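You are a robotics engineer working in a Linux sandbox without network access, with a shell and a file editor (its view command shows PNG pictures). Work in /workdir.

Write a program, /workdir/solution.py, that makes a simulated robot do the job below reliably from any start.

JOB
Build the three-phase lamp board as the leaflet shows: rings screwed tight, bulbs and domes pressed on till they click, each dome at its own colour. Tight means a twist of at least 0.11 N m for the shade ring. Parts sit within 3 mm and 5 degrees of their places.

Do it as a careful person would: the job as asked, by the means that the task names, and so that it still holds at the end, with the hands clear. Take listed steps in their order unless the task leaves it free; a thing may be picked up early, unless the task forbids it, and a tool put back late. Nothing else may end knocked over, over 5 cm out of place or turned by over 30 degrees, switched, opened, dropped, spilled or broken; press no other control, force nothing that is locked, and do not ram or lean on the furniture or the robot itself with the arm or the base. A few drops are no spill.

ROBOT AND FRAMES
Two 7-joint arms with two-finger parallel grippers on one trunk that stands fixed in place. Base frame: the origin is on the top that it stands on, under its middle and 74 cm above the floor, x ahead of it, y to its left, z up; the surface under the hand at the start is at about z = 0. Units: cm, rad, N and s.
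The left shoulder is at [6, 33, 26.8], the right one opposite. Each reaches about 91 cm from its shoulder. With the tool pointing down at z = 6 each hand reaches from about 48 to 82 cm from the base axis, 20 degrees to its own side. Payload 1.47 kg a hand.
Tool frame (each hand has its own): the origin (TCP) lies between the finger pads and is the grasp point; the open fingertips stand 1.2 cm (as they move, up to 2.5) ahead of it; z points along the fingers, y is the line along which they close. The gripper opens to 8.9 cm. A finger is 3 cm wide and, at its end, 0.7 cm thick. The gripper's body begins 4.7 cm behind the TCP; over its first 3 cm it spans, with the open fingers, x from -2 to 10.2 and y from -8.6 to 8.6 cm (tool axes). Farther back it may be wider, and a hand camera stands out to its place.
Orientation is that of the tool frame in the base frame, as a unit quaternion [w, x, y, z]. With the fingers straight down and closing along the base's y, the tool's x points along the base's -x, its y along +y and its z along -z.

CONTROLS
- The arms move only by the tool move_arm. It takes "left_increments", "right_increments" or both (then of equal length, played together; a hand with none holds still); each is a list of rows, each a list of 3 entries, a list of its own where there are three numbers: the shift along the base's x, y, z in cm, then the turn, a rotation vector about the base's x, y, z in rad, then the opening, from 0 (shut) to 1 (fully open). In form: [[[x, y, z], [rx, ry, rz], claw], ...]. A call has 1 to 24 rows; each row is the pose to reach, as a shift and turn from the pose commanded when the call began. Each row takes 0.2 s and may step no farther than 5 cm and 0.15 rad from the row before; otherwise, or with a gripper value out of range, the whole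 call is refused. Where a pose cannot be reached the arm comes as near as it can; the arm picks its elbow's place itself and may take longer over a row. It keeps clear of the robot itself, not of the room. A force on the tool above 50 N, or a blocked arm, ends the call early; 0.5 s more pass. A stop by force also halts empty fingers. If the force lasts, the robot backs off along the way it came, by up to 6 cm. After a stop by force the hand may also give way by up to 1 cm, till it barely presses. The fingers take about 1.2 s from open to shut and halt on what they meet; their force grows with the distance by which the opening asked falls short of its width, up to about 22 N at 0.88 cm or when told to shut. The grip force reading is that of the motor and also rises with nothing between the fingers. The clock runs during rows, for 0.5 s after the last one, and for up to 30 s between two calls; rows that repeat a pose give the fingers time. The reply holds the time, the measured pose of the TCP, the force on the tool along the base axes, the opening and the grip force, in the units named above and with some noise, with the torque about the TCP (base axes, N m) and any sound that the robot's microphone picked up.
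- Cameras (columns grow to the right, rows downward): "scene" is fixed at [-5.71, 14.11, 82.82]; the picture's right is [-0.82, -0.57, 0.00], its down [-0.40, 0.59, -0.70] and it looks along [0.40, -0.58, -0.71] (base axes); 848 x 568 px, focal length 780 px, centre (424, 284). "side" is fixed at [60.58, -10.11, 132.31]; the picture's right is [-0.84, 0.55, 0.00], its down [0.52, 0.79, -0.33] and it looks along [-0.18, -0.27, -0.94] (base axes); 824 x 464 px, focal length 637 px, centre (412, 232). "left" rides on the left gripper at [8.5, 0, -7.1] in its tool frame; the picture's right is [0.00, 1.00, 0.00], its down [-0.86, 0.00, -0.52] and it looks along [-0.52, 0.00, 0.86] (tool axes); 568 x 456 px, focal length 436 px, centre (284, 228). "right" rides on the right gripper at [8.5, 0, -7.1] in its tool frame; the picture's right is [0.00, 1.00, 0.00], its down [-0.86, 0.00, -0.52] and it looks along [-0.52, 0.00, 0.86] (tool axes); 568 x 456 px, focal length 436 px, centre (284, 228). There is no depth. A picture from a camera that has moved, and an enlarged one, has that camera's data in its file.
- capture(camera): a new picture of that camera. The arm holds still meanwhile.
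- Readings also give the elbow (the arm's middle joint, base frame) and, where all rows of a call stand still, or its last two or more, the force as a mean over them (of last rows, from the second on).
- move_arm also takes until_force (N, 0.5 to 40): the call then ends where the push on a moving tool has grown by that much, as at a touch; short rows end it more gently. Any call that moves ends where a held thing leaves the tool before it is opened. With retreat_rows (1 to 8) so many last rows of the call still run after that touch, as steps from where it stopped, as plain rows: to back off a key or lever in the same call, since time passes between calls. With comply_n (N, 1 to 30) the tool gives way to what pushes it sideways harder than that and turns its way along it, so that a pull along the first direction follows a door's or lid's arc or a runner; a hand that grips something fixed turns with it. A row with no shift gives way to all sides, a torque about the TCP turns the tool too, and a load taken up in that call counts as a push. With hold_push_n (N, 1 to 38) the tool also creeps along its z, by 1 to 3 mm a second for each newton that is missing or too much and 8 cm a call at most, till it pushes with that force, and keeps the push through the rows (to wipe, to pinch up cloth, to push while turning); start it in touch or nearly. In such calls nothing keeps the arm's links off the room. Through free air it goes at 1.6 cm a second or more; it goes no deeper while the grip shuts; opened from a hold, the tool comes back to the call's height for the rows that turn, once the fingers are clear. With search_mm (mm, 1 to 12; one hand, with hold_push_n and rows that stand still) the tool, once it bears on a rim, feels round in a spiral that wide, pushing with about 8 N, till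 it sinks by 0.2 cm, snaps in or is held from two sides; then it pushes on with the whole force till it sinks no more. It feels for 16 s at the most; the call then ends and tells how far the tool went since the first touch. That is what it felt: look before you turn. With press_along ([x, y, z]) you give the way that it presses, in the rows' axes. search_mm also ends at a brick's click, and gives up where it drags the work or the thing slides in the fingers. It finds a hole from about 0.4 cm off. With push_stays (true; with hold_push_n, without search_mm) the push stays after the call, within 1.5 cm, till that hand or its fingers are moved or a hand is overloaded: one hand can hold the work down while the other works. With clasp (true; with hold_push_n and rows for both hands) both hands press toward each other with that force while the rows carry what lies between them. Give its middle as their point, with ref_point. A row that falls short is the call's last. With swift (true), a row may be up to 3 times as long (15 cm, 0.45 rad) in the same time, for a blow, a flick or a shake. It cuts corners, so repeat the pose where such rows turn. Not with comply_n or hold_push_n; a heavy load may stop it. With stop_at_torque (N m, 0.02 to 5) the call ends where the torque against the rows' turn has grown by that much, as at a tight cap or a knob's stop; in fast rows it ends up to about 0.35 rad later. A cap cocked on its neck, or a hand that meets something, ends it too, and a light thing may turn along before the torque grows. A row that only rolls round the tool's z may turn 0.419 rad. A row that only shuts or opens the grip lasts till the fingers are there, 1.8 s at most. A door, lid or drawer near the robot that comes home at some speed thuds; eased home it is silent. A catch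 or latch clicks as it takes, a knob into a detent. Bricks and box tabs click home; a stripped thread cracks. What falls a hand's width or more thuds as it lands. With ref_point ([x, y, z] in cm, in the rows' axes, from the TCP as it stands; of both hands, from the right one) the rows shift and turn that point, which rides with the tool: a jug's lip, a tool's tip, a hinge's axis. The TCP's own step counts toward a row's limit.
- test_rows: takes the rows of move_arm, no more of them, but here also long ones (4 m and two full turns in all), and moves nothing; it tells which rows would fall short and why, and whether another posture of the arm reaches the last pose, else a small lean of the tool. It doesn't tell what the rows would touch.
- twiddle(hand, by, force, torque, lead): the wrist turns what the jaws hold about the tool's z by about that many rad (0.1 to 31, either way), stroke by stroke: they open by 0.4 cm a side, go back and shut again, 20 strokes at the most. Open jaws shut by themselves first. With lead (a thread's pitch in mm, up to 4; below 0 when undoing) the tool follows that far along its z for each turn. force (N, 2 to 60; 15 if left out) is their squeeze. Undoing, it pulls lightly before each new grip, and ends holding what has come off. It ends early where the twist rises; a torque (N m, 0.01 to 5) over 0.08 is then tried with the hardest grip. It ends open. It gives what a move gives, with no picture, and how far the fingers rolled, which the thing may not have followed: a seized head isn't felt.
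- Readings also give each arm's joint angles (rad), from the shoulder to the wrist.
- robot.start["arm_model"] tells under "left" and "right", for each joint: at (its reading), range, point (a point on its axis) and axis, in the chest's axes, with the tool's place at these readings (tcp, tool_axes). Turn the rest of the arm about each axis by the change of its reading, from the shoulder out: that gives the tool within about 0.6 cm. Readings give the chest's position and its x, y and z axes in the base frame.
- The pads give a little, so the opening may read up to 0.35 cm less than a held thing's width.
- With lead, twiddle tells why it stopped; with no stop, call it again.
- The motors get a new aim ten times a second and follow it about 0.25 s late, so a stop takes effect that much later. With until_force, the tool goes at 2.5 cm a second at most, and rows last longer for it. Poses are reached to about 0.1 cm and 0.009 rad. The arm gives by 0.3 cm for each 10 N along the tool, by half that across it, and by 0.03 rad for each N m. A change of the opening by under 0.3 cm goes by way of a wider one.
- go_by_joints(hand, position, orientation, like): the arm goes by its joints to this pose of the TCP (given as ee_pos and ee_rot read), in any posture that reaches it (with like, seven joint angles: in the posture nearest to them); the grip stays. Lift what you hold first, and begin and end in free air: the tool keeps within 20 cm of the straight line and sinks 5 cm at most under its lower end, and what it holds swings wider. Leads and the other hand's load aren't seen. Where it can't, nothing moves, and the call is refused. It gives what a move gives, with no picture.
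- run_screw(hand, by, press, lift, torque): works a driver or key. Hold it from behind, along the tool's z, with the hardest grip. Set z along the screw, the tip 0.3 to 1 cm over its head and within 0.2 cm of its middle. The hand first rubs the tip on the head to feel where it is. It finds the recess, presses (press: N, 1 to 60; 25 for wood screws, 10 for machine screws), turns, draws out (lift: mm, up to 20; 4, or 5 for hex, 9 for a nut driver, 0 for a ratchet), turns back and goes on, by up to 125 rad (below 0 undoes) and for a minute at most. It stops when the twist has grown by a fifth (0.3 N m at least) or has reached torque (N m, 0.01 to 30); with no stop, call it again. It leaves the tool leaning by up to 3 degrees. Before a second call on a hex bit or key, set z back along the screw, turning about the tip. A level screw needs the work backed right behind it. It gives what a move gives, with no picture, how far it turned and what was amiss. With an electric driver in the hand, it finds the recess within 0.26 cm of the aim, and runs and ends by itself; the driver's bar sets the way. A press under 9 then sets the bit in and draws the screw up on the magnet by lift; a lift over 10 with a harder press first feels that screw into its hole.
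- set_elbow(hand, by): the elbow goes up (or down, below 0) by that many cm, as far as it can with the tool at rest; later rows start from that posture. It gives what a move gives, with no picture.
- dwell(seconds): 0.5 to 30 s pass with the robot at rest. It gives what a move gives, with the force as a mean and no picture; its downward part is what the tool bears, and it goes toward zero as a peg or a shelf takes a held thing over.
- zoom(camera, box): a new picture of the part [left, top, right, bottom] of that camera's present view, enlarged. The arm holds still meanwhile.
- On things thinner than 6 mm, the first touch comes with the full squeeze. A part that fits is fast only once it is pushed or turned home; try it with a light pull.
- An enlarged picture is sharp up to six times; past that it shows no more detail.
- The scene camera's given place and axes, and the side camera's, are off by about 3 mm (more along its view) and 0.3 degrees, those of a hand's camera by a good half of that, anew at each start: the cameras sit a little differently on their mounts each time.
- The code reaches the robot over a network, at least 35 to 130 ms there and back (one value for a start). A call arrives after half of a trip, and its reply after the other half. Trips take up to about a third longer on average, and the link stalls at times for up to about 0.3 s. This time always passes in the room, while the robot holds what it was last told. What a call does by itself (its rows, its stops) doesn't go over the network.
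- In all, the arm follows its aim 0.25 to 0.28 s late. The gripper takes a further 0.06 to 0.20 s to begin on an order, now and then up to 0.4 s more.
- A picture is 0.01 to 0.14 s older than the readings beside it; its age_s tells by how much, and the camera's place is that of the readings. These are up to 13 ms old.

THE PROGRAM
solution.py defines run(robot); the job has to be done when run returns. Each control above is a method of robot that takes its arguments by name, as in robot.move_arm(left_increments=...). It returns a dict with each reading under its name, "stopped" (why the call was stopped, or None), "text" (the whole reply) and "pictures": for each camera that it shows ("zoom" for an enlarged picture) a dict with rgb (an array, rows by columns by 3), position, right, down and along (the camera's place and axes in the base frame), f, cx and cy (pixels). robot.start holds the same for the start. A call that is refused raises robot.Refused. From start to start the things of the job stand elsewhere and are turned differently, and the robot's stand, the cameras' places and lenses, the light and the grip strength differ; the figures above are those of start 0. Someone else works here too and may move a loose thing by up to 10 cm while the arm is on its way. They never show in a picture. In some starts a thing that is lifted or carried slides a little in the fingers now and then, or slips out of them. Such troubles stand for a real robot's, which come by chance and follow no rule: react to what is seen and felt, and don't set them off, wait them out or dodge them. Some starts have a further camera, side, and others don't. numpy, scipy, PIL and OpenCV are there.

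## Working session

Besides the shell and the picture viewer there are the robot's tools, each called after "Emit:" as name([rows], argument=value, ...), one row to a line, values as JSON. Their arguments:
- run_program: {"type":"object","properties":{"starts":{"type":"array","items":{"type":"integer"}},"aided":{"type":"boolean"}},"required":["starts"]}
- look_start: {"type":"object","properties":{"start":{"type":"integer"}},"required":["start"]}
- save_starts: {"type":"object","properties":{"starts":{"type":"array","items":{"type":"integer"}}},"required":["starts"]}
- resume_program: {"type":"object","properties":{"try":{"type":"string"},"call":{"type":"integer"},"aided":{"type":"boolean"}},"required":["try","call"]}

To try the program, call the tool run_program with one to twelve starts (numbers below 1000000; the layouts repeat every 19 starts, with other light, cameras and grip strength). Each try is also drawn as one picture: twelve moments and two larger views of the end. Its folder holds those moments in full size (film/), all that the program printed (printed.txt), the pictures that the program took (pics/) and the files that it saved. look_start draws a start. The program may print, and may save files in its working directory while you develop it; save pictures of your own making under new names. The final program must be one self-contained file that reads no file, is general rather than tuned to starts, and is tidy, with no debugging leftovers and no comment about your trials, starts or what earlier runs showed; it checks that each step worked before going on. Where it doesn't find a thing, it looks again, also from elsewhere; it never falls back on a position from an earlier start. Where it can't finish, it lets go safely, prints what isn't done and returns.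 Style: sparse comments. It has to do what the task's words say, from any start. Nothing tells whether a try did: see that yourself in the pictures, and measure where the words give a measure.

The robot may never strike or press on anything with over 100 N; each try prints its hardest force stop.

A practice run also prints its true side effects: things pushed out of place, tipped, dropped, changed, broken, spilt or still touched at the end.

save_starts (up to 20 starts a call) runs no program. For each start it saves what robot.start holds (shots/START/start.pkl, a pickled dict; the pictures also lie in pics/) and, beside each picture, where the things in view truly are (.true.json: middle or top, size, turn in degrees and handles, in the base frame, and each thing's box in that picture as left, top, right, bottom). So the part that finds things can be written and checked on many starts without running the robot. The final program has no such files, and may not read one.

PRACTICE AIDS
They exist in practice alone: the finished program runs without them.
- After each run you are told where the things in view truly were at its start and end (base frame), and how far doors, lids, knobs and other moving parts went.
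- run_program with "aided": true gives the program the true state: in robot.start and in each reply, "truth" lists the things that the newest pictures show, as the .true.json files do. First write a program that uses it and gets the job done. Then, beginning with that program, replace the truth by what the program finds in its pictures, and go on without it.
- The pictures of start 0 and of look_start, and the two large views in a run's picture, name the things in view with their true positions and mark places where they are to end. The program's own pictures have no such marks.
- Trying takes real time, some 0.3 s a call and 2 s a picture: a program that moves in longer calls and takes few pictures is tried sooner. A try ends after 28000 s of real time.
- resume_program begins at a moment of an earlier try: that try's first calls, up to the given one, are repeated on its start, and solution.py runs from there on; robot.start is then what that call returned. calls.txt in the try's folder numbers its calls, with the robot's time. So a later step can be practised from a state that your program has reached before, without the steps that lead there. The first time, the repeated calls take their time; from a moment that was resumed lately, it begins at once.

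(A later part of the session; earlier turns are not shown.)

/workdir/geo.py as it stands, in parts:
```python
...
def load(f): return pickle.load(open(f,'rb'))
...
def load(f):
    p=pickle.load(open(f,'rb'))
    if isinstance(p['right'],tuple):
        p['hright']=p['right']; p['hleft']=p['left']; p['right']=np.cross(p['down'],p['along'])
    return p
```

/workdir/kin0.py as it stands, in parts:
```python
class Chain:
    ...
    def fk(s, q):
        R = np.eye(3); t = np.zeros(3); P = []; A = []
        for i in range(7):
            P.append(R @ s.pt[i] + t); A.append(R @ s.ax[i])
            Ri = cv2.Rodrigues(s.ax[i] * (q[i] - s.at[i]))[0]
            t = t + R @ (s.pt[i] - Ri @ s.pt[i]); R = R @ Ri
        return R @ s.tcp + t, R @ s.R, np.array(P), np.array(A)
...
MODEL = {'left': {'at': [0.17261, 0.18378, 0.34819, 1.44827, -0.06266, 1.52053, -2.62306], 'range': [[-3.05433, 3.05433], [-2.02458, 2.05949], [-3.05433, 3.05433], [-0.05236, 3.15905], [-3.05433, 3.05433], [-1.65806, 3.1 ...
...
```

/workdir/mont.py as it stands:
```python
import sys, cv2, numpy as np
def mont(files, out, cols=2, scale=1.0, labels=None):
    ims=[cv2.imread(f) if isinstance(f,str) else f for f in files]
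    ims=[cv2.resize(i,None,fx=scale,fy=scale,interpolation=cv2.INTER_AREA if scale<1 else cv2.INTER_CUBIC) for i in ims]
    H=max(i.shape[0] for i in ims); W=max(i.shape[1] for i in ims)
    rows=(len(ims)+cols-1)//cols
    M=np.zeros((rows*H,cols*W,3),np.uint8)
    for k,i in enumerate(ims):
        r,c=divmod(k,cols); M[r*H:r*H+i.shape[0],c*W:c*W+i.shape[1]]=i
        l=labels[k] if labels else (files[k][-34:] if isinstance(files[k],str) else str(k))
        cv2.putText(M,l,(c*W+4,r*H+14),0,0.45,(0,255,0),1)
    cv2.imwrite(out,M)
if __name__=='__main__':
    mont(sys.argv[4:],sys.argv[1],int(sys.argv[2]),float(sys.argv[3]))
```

```bash
cd /workdir; cat runs/017_start3/printed.txt | cut -c1-150; python3 mont.py v/m1.png 3 0.8 runs/017_start3/z?.png
```

```text
    guard bow [([34.4, -40.6, 11.3], -10.0, 0, [5.2, 17.5])] [ 34.22 -40.57  18.39] 1.4
    guard bow [([34.4, -40.6, 11.3], -10.0, 0, [5.2, 17.5])] [ 34.22 -40.57  18.37] 1.37
    guard bow [([34.4, -40.6, 11.3], -10.0, 0, [5.2, 17.5])] [ 34.22 -40.57  18.37] 1.37
    guard bow [([34.4, -40.6, 11.3], -10.0, 0, [5.2, 17.5])] [ 34.22 -40.57  18.37] 1.37
    guard bow [([34.4, -40.6, 11.3], -10.0, 0, [5.2, 17.5])] [ 34.22 -40.57  18.37] 1.37
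    guard bow [([34.4, -40.5, 19.6], -10.0, 0, [13.4, 25.7])] [ 34.2  -40.49  26.61] 1.37
    guard bow [([34.4, -40.5, 19.6], -10.0, 0, [13.4, 25.7])] [ 34.2  -40.5   26.59] 1.37
    guard bow [([34.4, -40.5, 19.6], -10.0, 0, [13.4, 25.7])] [ 34.2  -40.5   26.59] 1.37
    guard bow [([34.4, -40.5, 19.6], -10.0, 0, [13.4, 25.7])] [ 34.2  -40.5   26.59] 1.37
    guard bow [([34.2, -34.5, 19.4], -10.0, 0, [13.3, 25.6])] [ 34.07 -34.47  26.47] 1.37
    guard bow [([34.3, -28.5, 19.5], -10.0, 0, [13.4, 25.7])] [ 34.15 -28.52  26.56] 1.37
    guard bow [([34.1, -22.6, 19.4], -10.0, 0, [13.3, 25.6])] [ 33.99 -22.61  26.45] 1.37
    guard bow [([34.3, -22.7, 19.3], -38.0, 1, [13.1, 25.6])] [ 34.08 -22.54  26.36] 1.37
    guard bow [([34.2, -22.7, 19.4], -65.0, 1, [13.2, 25.6])] [ 34.1  -22.52  26.44] 1.37
    guard bow [([34.1, -22.7, 19.5], -93.0, 1, [13.3, 25.8])] [ 34.06 -22.53  26.57] 1.37
    guard bow [([34.1, -22.7, 19.5], -92.0, 1, [13.3, 25.7])] [ 34.07 -22.53  26.57] 1.37
    guard bow [([34.1, -22.7, 19.5], -93.0, 1, [13.3, 25.7])] [ 34.07 -22.53  26.57] 1.37
    guard bow [([34.1, -22.7, 19.5], -93.0, 1, [13.3, 25.7])] [ 34.07 -22.53  26.57] 1.37
    guard bow [([42.4, -22.6, 19.7], -92.0, 1, [13.5, 26.0])] [ 42.4  -22.42  26.78] 1.37
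    guard bow [([34.5, -22.8, 19.5], -93.0, 1, [13.3, 25.6])] [ 34.49 -22.61  26.48] 1.37
    guard bow [([42.5, -22.8, 19.5], -93.0, 1, [13.3, 25.7])] [ 42.51 -22.65  26.53] 1.37
    guard bow [([34.4, -22.7, 19.6], -93.0, 1, [13.4, 25.8])] [ 34.35 -22.52  26.58] 1.37
    guard bow [([42.2, -22.7, 19.8], -93.0, 1, [13.6, 26.0])] [ 42.13 -22.48  26.85] 1.37
    guard bow [([34.0, -22.7, 19.6], -93.0, 1, [13.4, 25.7])] [ 33.9  -22.54  26.59] 1.37
```

```bash
cd /workdir; python3 mont.py v/m1.png 3 0.9 runs/014_start3/{bulb_over,bulb_grip,bulb_above}.png runs/015_start3/{dome_grip,dome_above,dome_done}.png runs/007_start3/{ring_grip,ring_over,plate_over}.png
```

```text
(no output)
```

View /workdir/v/m1.png

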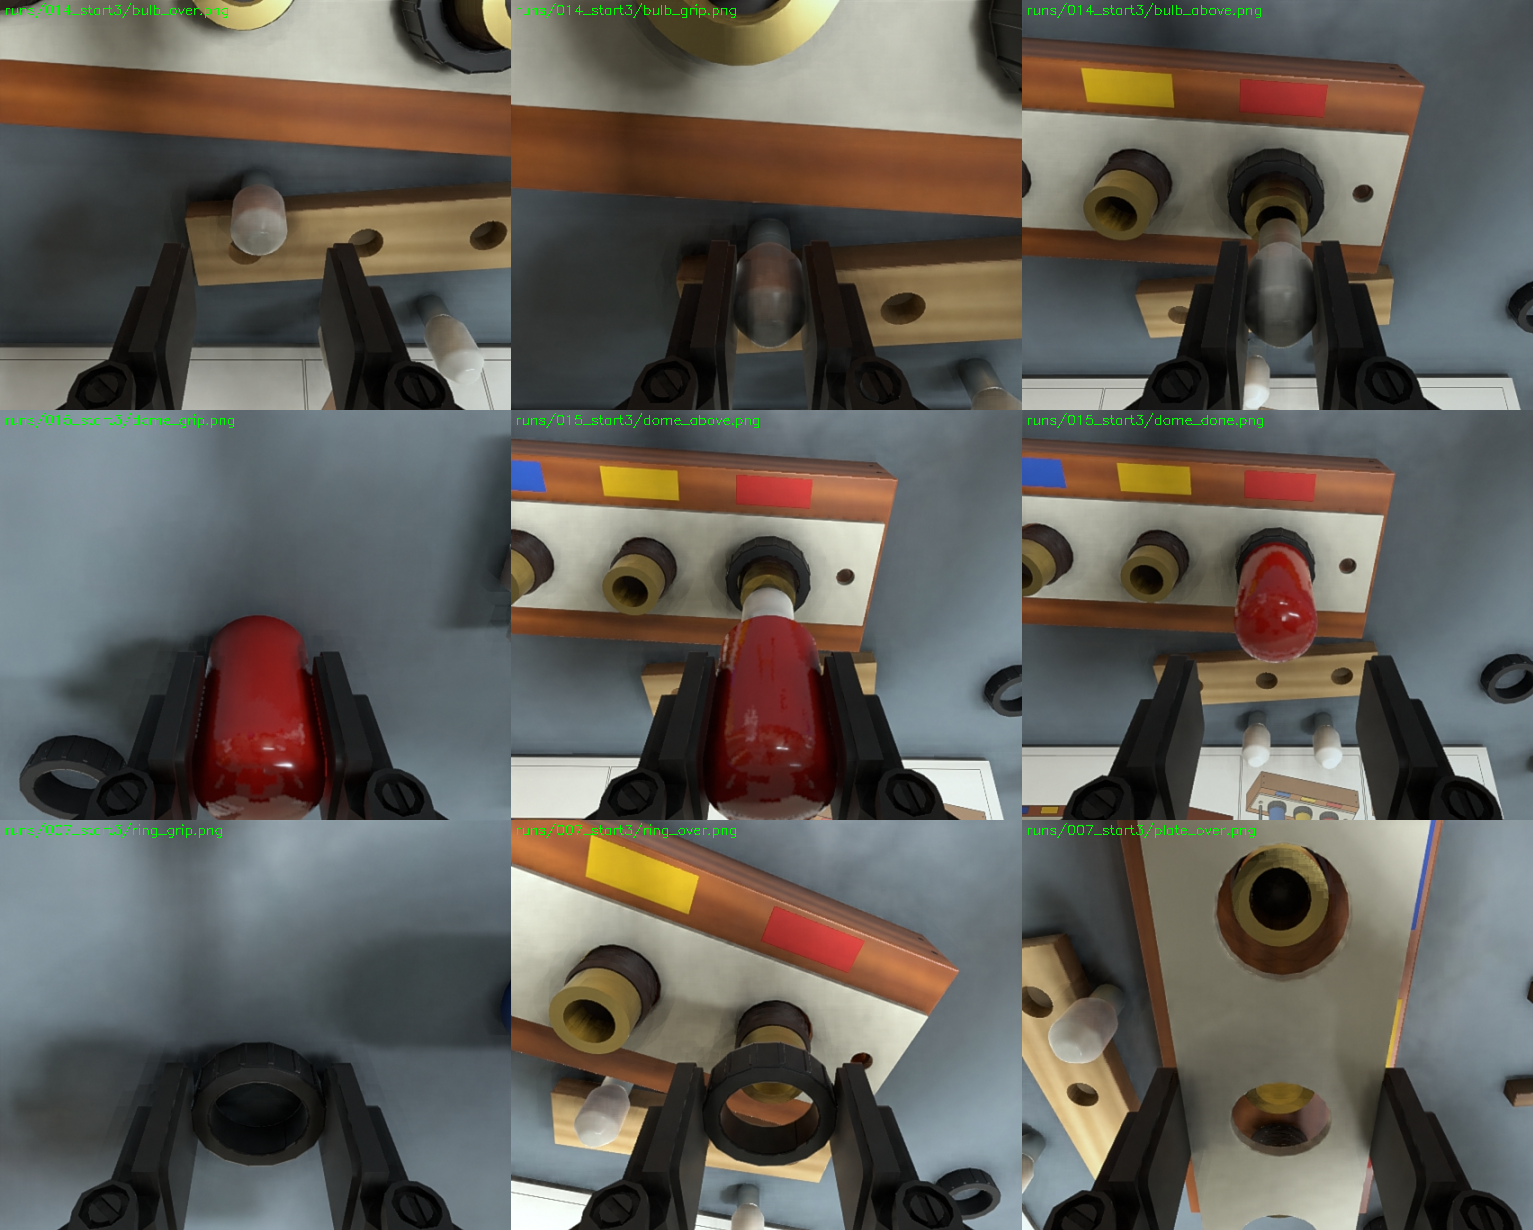

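```bash
cd /workdir; python3 mont.py v/m1.png 4 0.47 $(for i in 1 2 4 5 6 7 8 9 10 11 12 13 14 15 16 17; do echo shots/$i/pics/000_scene.png; done); python3 - <<'EOF'
import json,glob,numpy as np
for i in range(19):
    T={}
    for f in glob.glob(f'/workdir/shots/{i}/pics/*.true.json'):
        d=json.load(open(f)); d=d if isinstance(d,list) else d['things']
        for t in d: T[(t['name'],tuple(t['centre']))]=t
    g=lambda n:[(t['centre'][0],t['centre'][1])+((int(t['yaw']),) if t['size'][0]>10 else ()) for (k,_),t in T.items() if k==n]
    print(i,'B',g('lamp board'),'P',g('front plate'),'W',g('guard bow'),'L',g('lamp board leaflet'),[ (k,t['centre'],t['yaw']) for (k,_),t in T.items() if 'leaflet' in k and k!='lamp board leaflet'])
EOF
```

```text
0 B [(37.3, -51.3, -86)] P [(19.2, -50.3, -57)] W [(29.4, -69.1, 9)] L [] []
1 B [(30.1, -17.3, -92)] P [(15.4, -16.6, -102)] W [(29.1, -34.7, -1)] L [(58.4, -14.5, -90)] []
2 B [(35.6, -19.0, -92)] P [(19.2, -20.0, -94)] W [(38.7, -38.4, -15)] L [(63.4, -19.5, -90)] []
3 B [(35.1, -22.0, -94)] P [(19.7, -18.5, -87)] W [(34.2, -40.5, -10)] L [(63.4, -19.5, -90)] []
4 B [(35.9, -29.0, -82)] P [(19.2, -29.7, -91)] W [(24.0, -48.3, -13)] L [(63.4, -29.5, -90)] []
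5 B [(34.4, -16.3, -93)] P [(21.1, -12.5, -87)] W [(33.6, -36.7, 1)] L [(63.4, -14.5, -90)] []
6 B [(32.3, -16.8, -91)] P [(15.9, -14.1, -107)] W [(34.8, -36.5, 3)] L [(58.4, -13.6, -91)] []
7 B [(35.4, -19.2, -89)] P [(24.4, -18.1, -88)] W [(36.9, -40.6, 8)] L [] []
8 B [(34.6, -21.2, -93)] P [(20.7, -18.5, -82)] W [(32.7, -38.6, -3)] L [] []
9 B [(34.6, -23.3, -88)] P [(20.7, -28.7, -75)] W [(38.7, -45.0, 0)] L [] []
10 B [(35.7, -18.7, -98)] P [(23.7, -18.8, -94)] W [(25.9, -38.1, -16)] L [] []
11 B [(31.4, -19.5, -90)] P [(20.6, -15.5, -95)] W [(30.9, -38.1, -2)] L [(57.2, -15.0, -90)] []
12 B [(34.6, -18.4, -88)] P [(20.8, -16.8, -105)] W [(35.7, -37.5, -7)] L [] []
13 B [(31.7, -14.3, -98)] P [(15.1, -16.0, -125)] W [(28.9, -33.7, 6)] L [(57.9, -14.2, -90)] []
14 B [(29.9, -12.3, -85)] P [(14.5, -15.4, -104)] W [(28.9, -34.3, -14)] L [(58.4, -14.5, -91)] []
15 B [(34.7, -30.6, -90)] P [(19.4, -31.3, -78)] W [(24.6, -49.1, -2)] L [(62.0, -26.0, -91)] []
16 B [(30.3, -12.1, -92)] P [(19.8, -12.8, -90)] W [(28.0, -31.9, -11)] L [(56.3, -6.9, -88)] []
17 B [(34.7, -21.6, -89)] P [(23.2, -22.5, -92)] W [(29.7, -40.8, 5)] L [(63.5, -18.5, -89)] []
18 B [(36.8, -19.6, -95)] P [(20.4, -18.9, -101)] W [(30.1, -38.0, -9)] L [(62.6, -21.1, -90)] []
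```

View /workdir/v/m1.png

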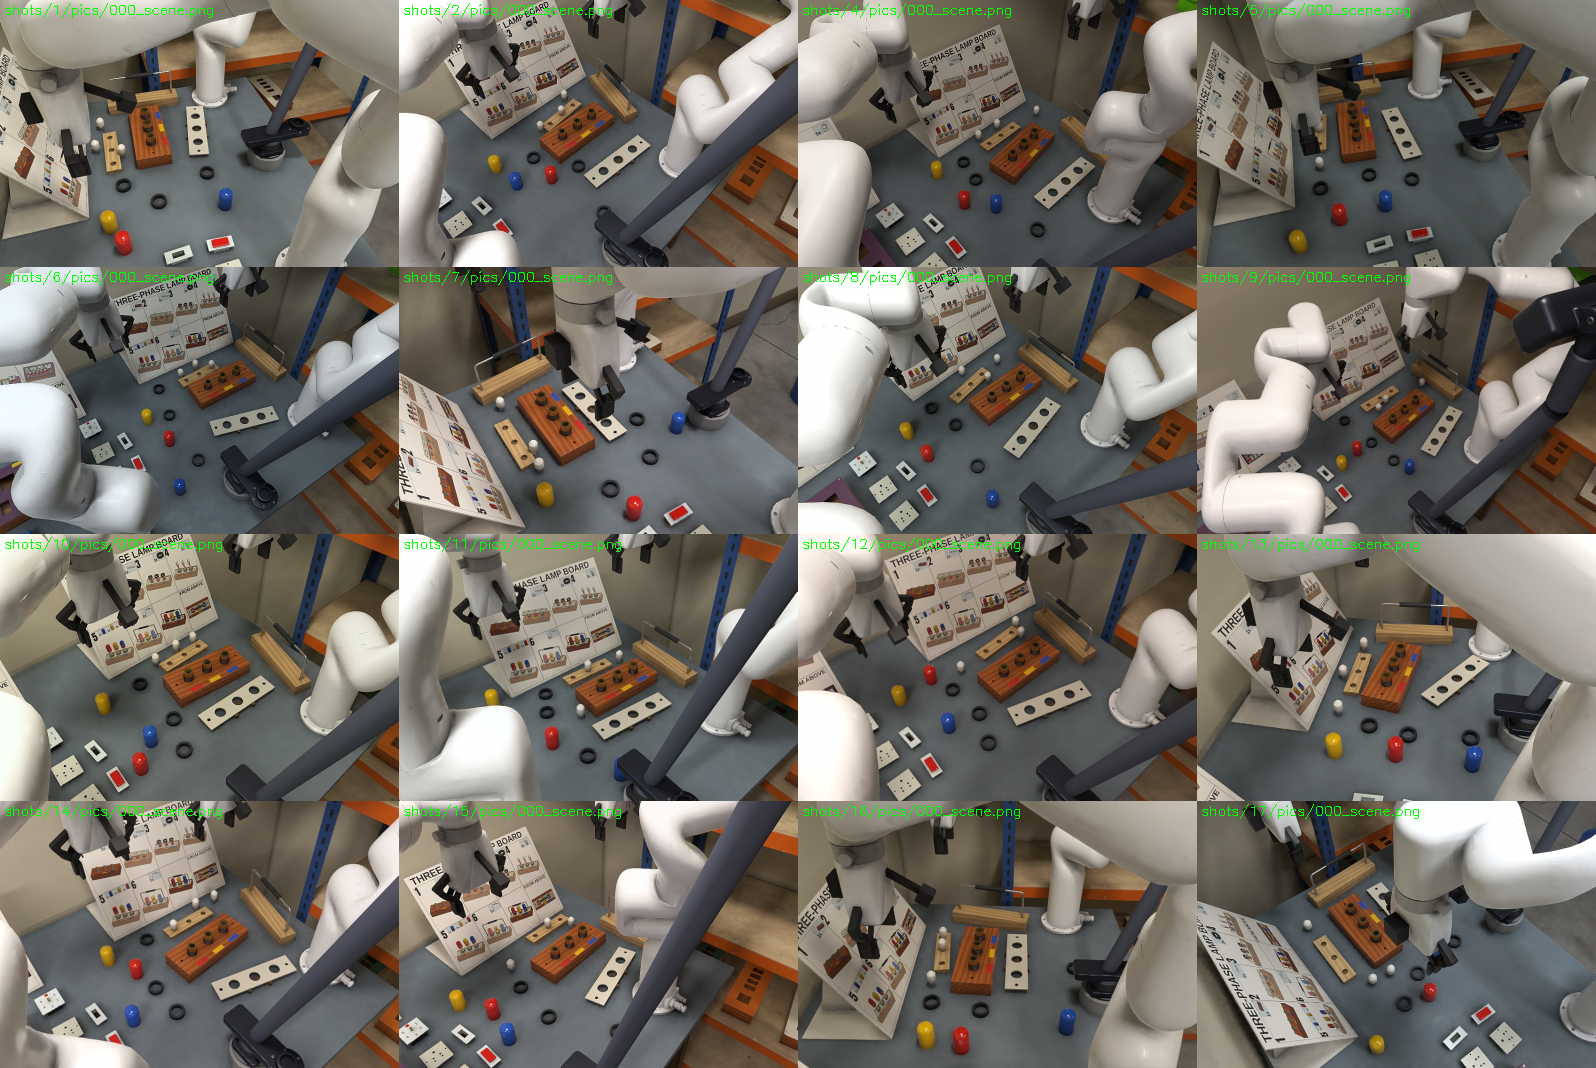

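```bash
cd /workdir; ls -la runs/016_start3/pics | head -12; cat runs/016_start3/pics/$(ls runs/016_start3/pics | grep json | head -1) | head -c 900; echo; df -h /workdir | tail -1; python3 - <<'EOF'
import pickle,numpy as np
s=pickle.load(open('/workdir/shots/0/start.pkl','rb'))
print([k for k in s]); print({k:v for k,v in s['pictures']['left'].items() if k!='rgb'})
exec(open('/workdir/geo.py').read())
for h in ('left','right'):
    c=Chain(s['arm_model'][h],np.array(s['chest position'])); x,R,P,A=c.fk(np.zeros(7)); print(h,x,R,P-P[0],A,sep='\n')
c=Chain(MODEL['left'],np.array([0,0,26.8]))
a=np.array([0.073,1.566,1.698,1.676,-1.55,1.702,-3.061]); b=np.array([1.04,0.53,0,1.78,0,0.83,-0.1])
for t in np.linspace(0,1,6): print(t,c.fk(a+(b-a)*t)[0])
EOF
```

```text
total 11536
drwxr-xr-x 2 agent agent   4096 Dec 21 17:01 .
drwxr-xr-x 4 agent agent   4096 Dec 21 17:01 ..
-rw-r--r-- 1 agent agent    199 Jan  1  1970 297_right.json
-rw-r--r-- 1 agent agent 324829 Jan  1  1970 297_right.png
-rw-r--r-- 1 agent agent    200 Jan  1  1970 300_right.json
-rw-r--r-- 1 agent agent 317265 Jan  1  1970 300_right.png
-rw-r--r-- 1 agent agent    197 Jan  1  1970 304_right.json
-rw-r--r-- 1 agent agent 312870 Jan  1  1970 304_right.png
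-rw-r--r-- 1 agent agent    193 Jan  1  1970 305_scene.json
-rw-r--r-- 1 agent agent 610827 Jan  1  1970 305_scene.png
-rw-r--r-- 1 agent agent    193 Jan  1  1970 306_scene.json
{"position": [42.58, -42.0, 34.99], "right": [-0.1722, -0.9851, -0.0005], "down": [-0.8438, 0.1472, 0.5161], "along": [-0.5082, 0.0892, -0.8566], "f": 435.8, "cx": 284.0, "cy": 228.0, "age_s": 0.044}
/dev/vda        252G  1.8G   80G   3% /
['stopped', 'text', 'time', 'left_ee_pos', 'left_ee_rot', 'left_wrist_force', 'left_moment', 'left_gripper_width', 'left_grip_force', 'left_joint angles', 'left_elbow', 'right_ee_pos', 'right_ee_rot', 'right_wrist_force', 'right_moment', 'right_gripper_width', 'right_grip_force', 'right_joint angles', 'right_elbow', 'chest position', 'chest axes', 'pictures', 'arm_model']
{'position': array([30.37, -4.04, 35.35]), 'right': array([-1.5e-03,  1.0e+00,  1.0e-04]), 'down': array([0.8562, 0.0012, 0.5167]), 'along': array([ 5.167e-01,  8.000e-04, -8.562e-01]), 'f': 435.8, 'cx': 284.0, 'cy': 228.0, 'age_s': 0.039}
left
[ -4.08  33.   115.03]
[[-1.  0.  0.]
 [-0. -1. -0.]
 [ 0. -0.  1.]]
[[  0.     0.     0.  ]
 [  0.     0.     0.  ]
 [  0.01  -0.    29.3 ]
 [  5.25  -0.    29.3 ]
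 [ -2.5    0.    63.55]
 [ -2.5    0.    63.55]
 [-10.1    0.    73.25]]
[[ 0.  0. -1.]
 [ 0.  1.  0.]
 [-0.  0. -1.]
 [-0.  1.  0.]
 [-0. -0. -1.]
 [ 0.  1. -0.]
 [-0.  0. -1.]]
right
[ -4.07 -32.98 115.03]
[[-1. -0.  0.]
 [ 0. -1.  0.]
 [ 0.  0.  1.]]
[[  0.     0.     0.  ]
 [  0.     0.     0.  ]
 [  0.    -0.    29.3 ]
 [  5.26  -0.    29.31]
 [ -2.49   0.01  63.55]
 [ -2.49   0.01  63.55]
 [-10.09   0.01  73.25]]
[[ 0.  0.  1.]
 [ 0.  1.  0.]
 [ 0. -0.  1.]
 [ 0.  1. -0.]
 [ 0.  0.  1.]
 [ 0.  1. -0.]
 [ 0.  0.  1.]]
0.0 [ 34.99 -16.47   7.33]
0.2 [ 23.99 -15.31  -0.04]
0.4 [ 20.04 -11.79  -4.74]
0.6000000000000001 [ 21.85 -10.38  -5.68]
0.8 [ 27.48 -12.5   -2.  ]
1.0 [ 35.11 -16.6    7.42]
```

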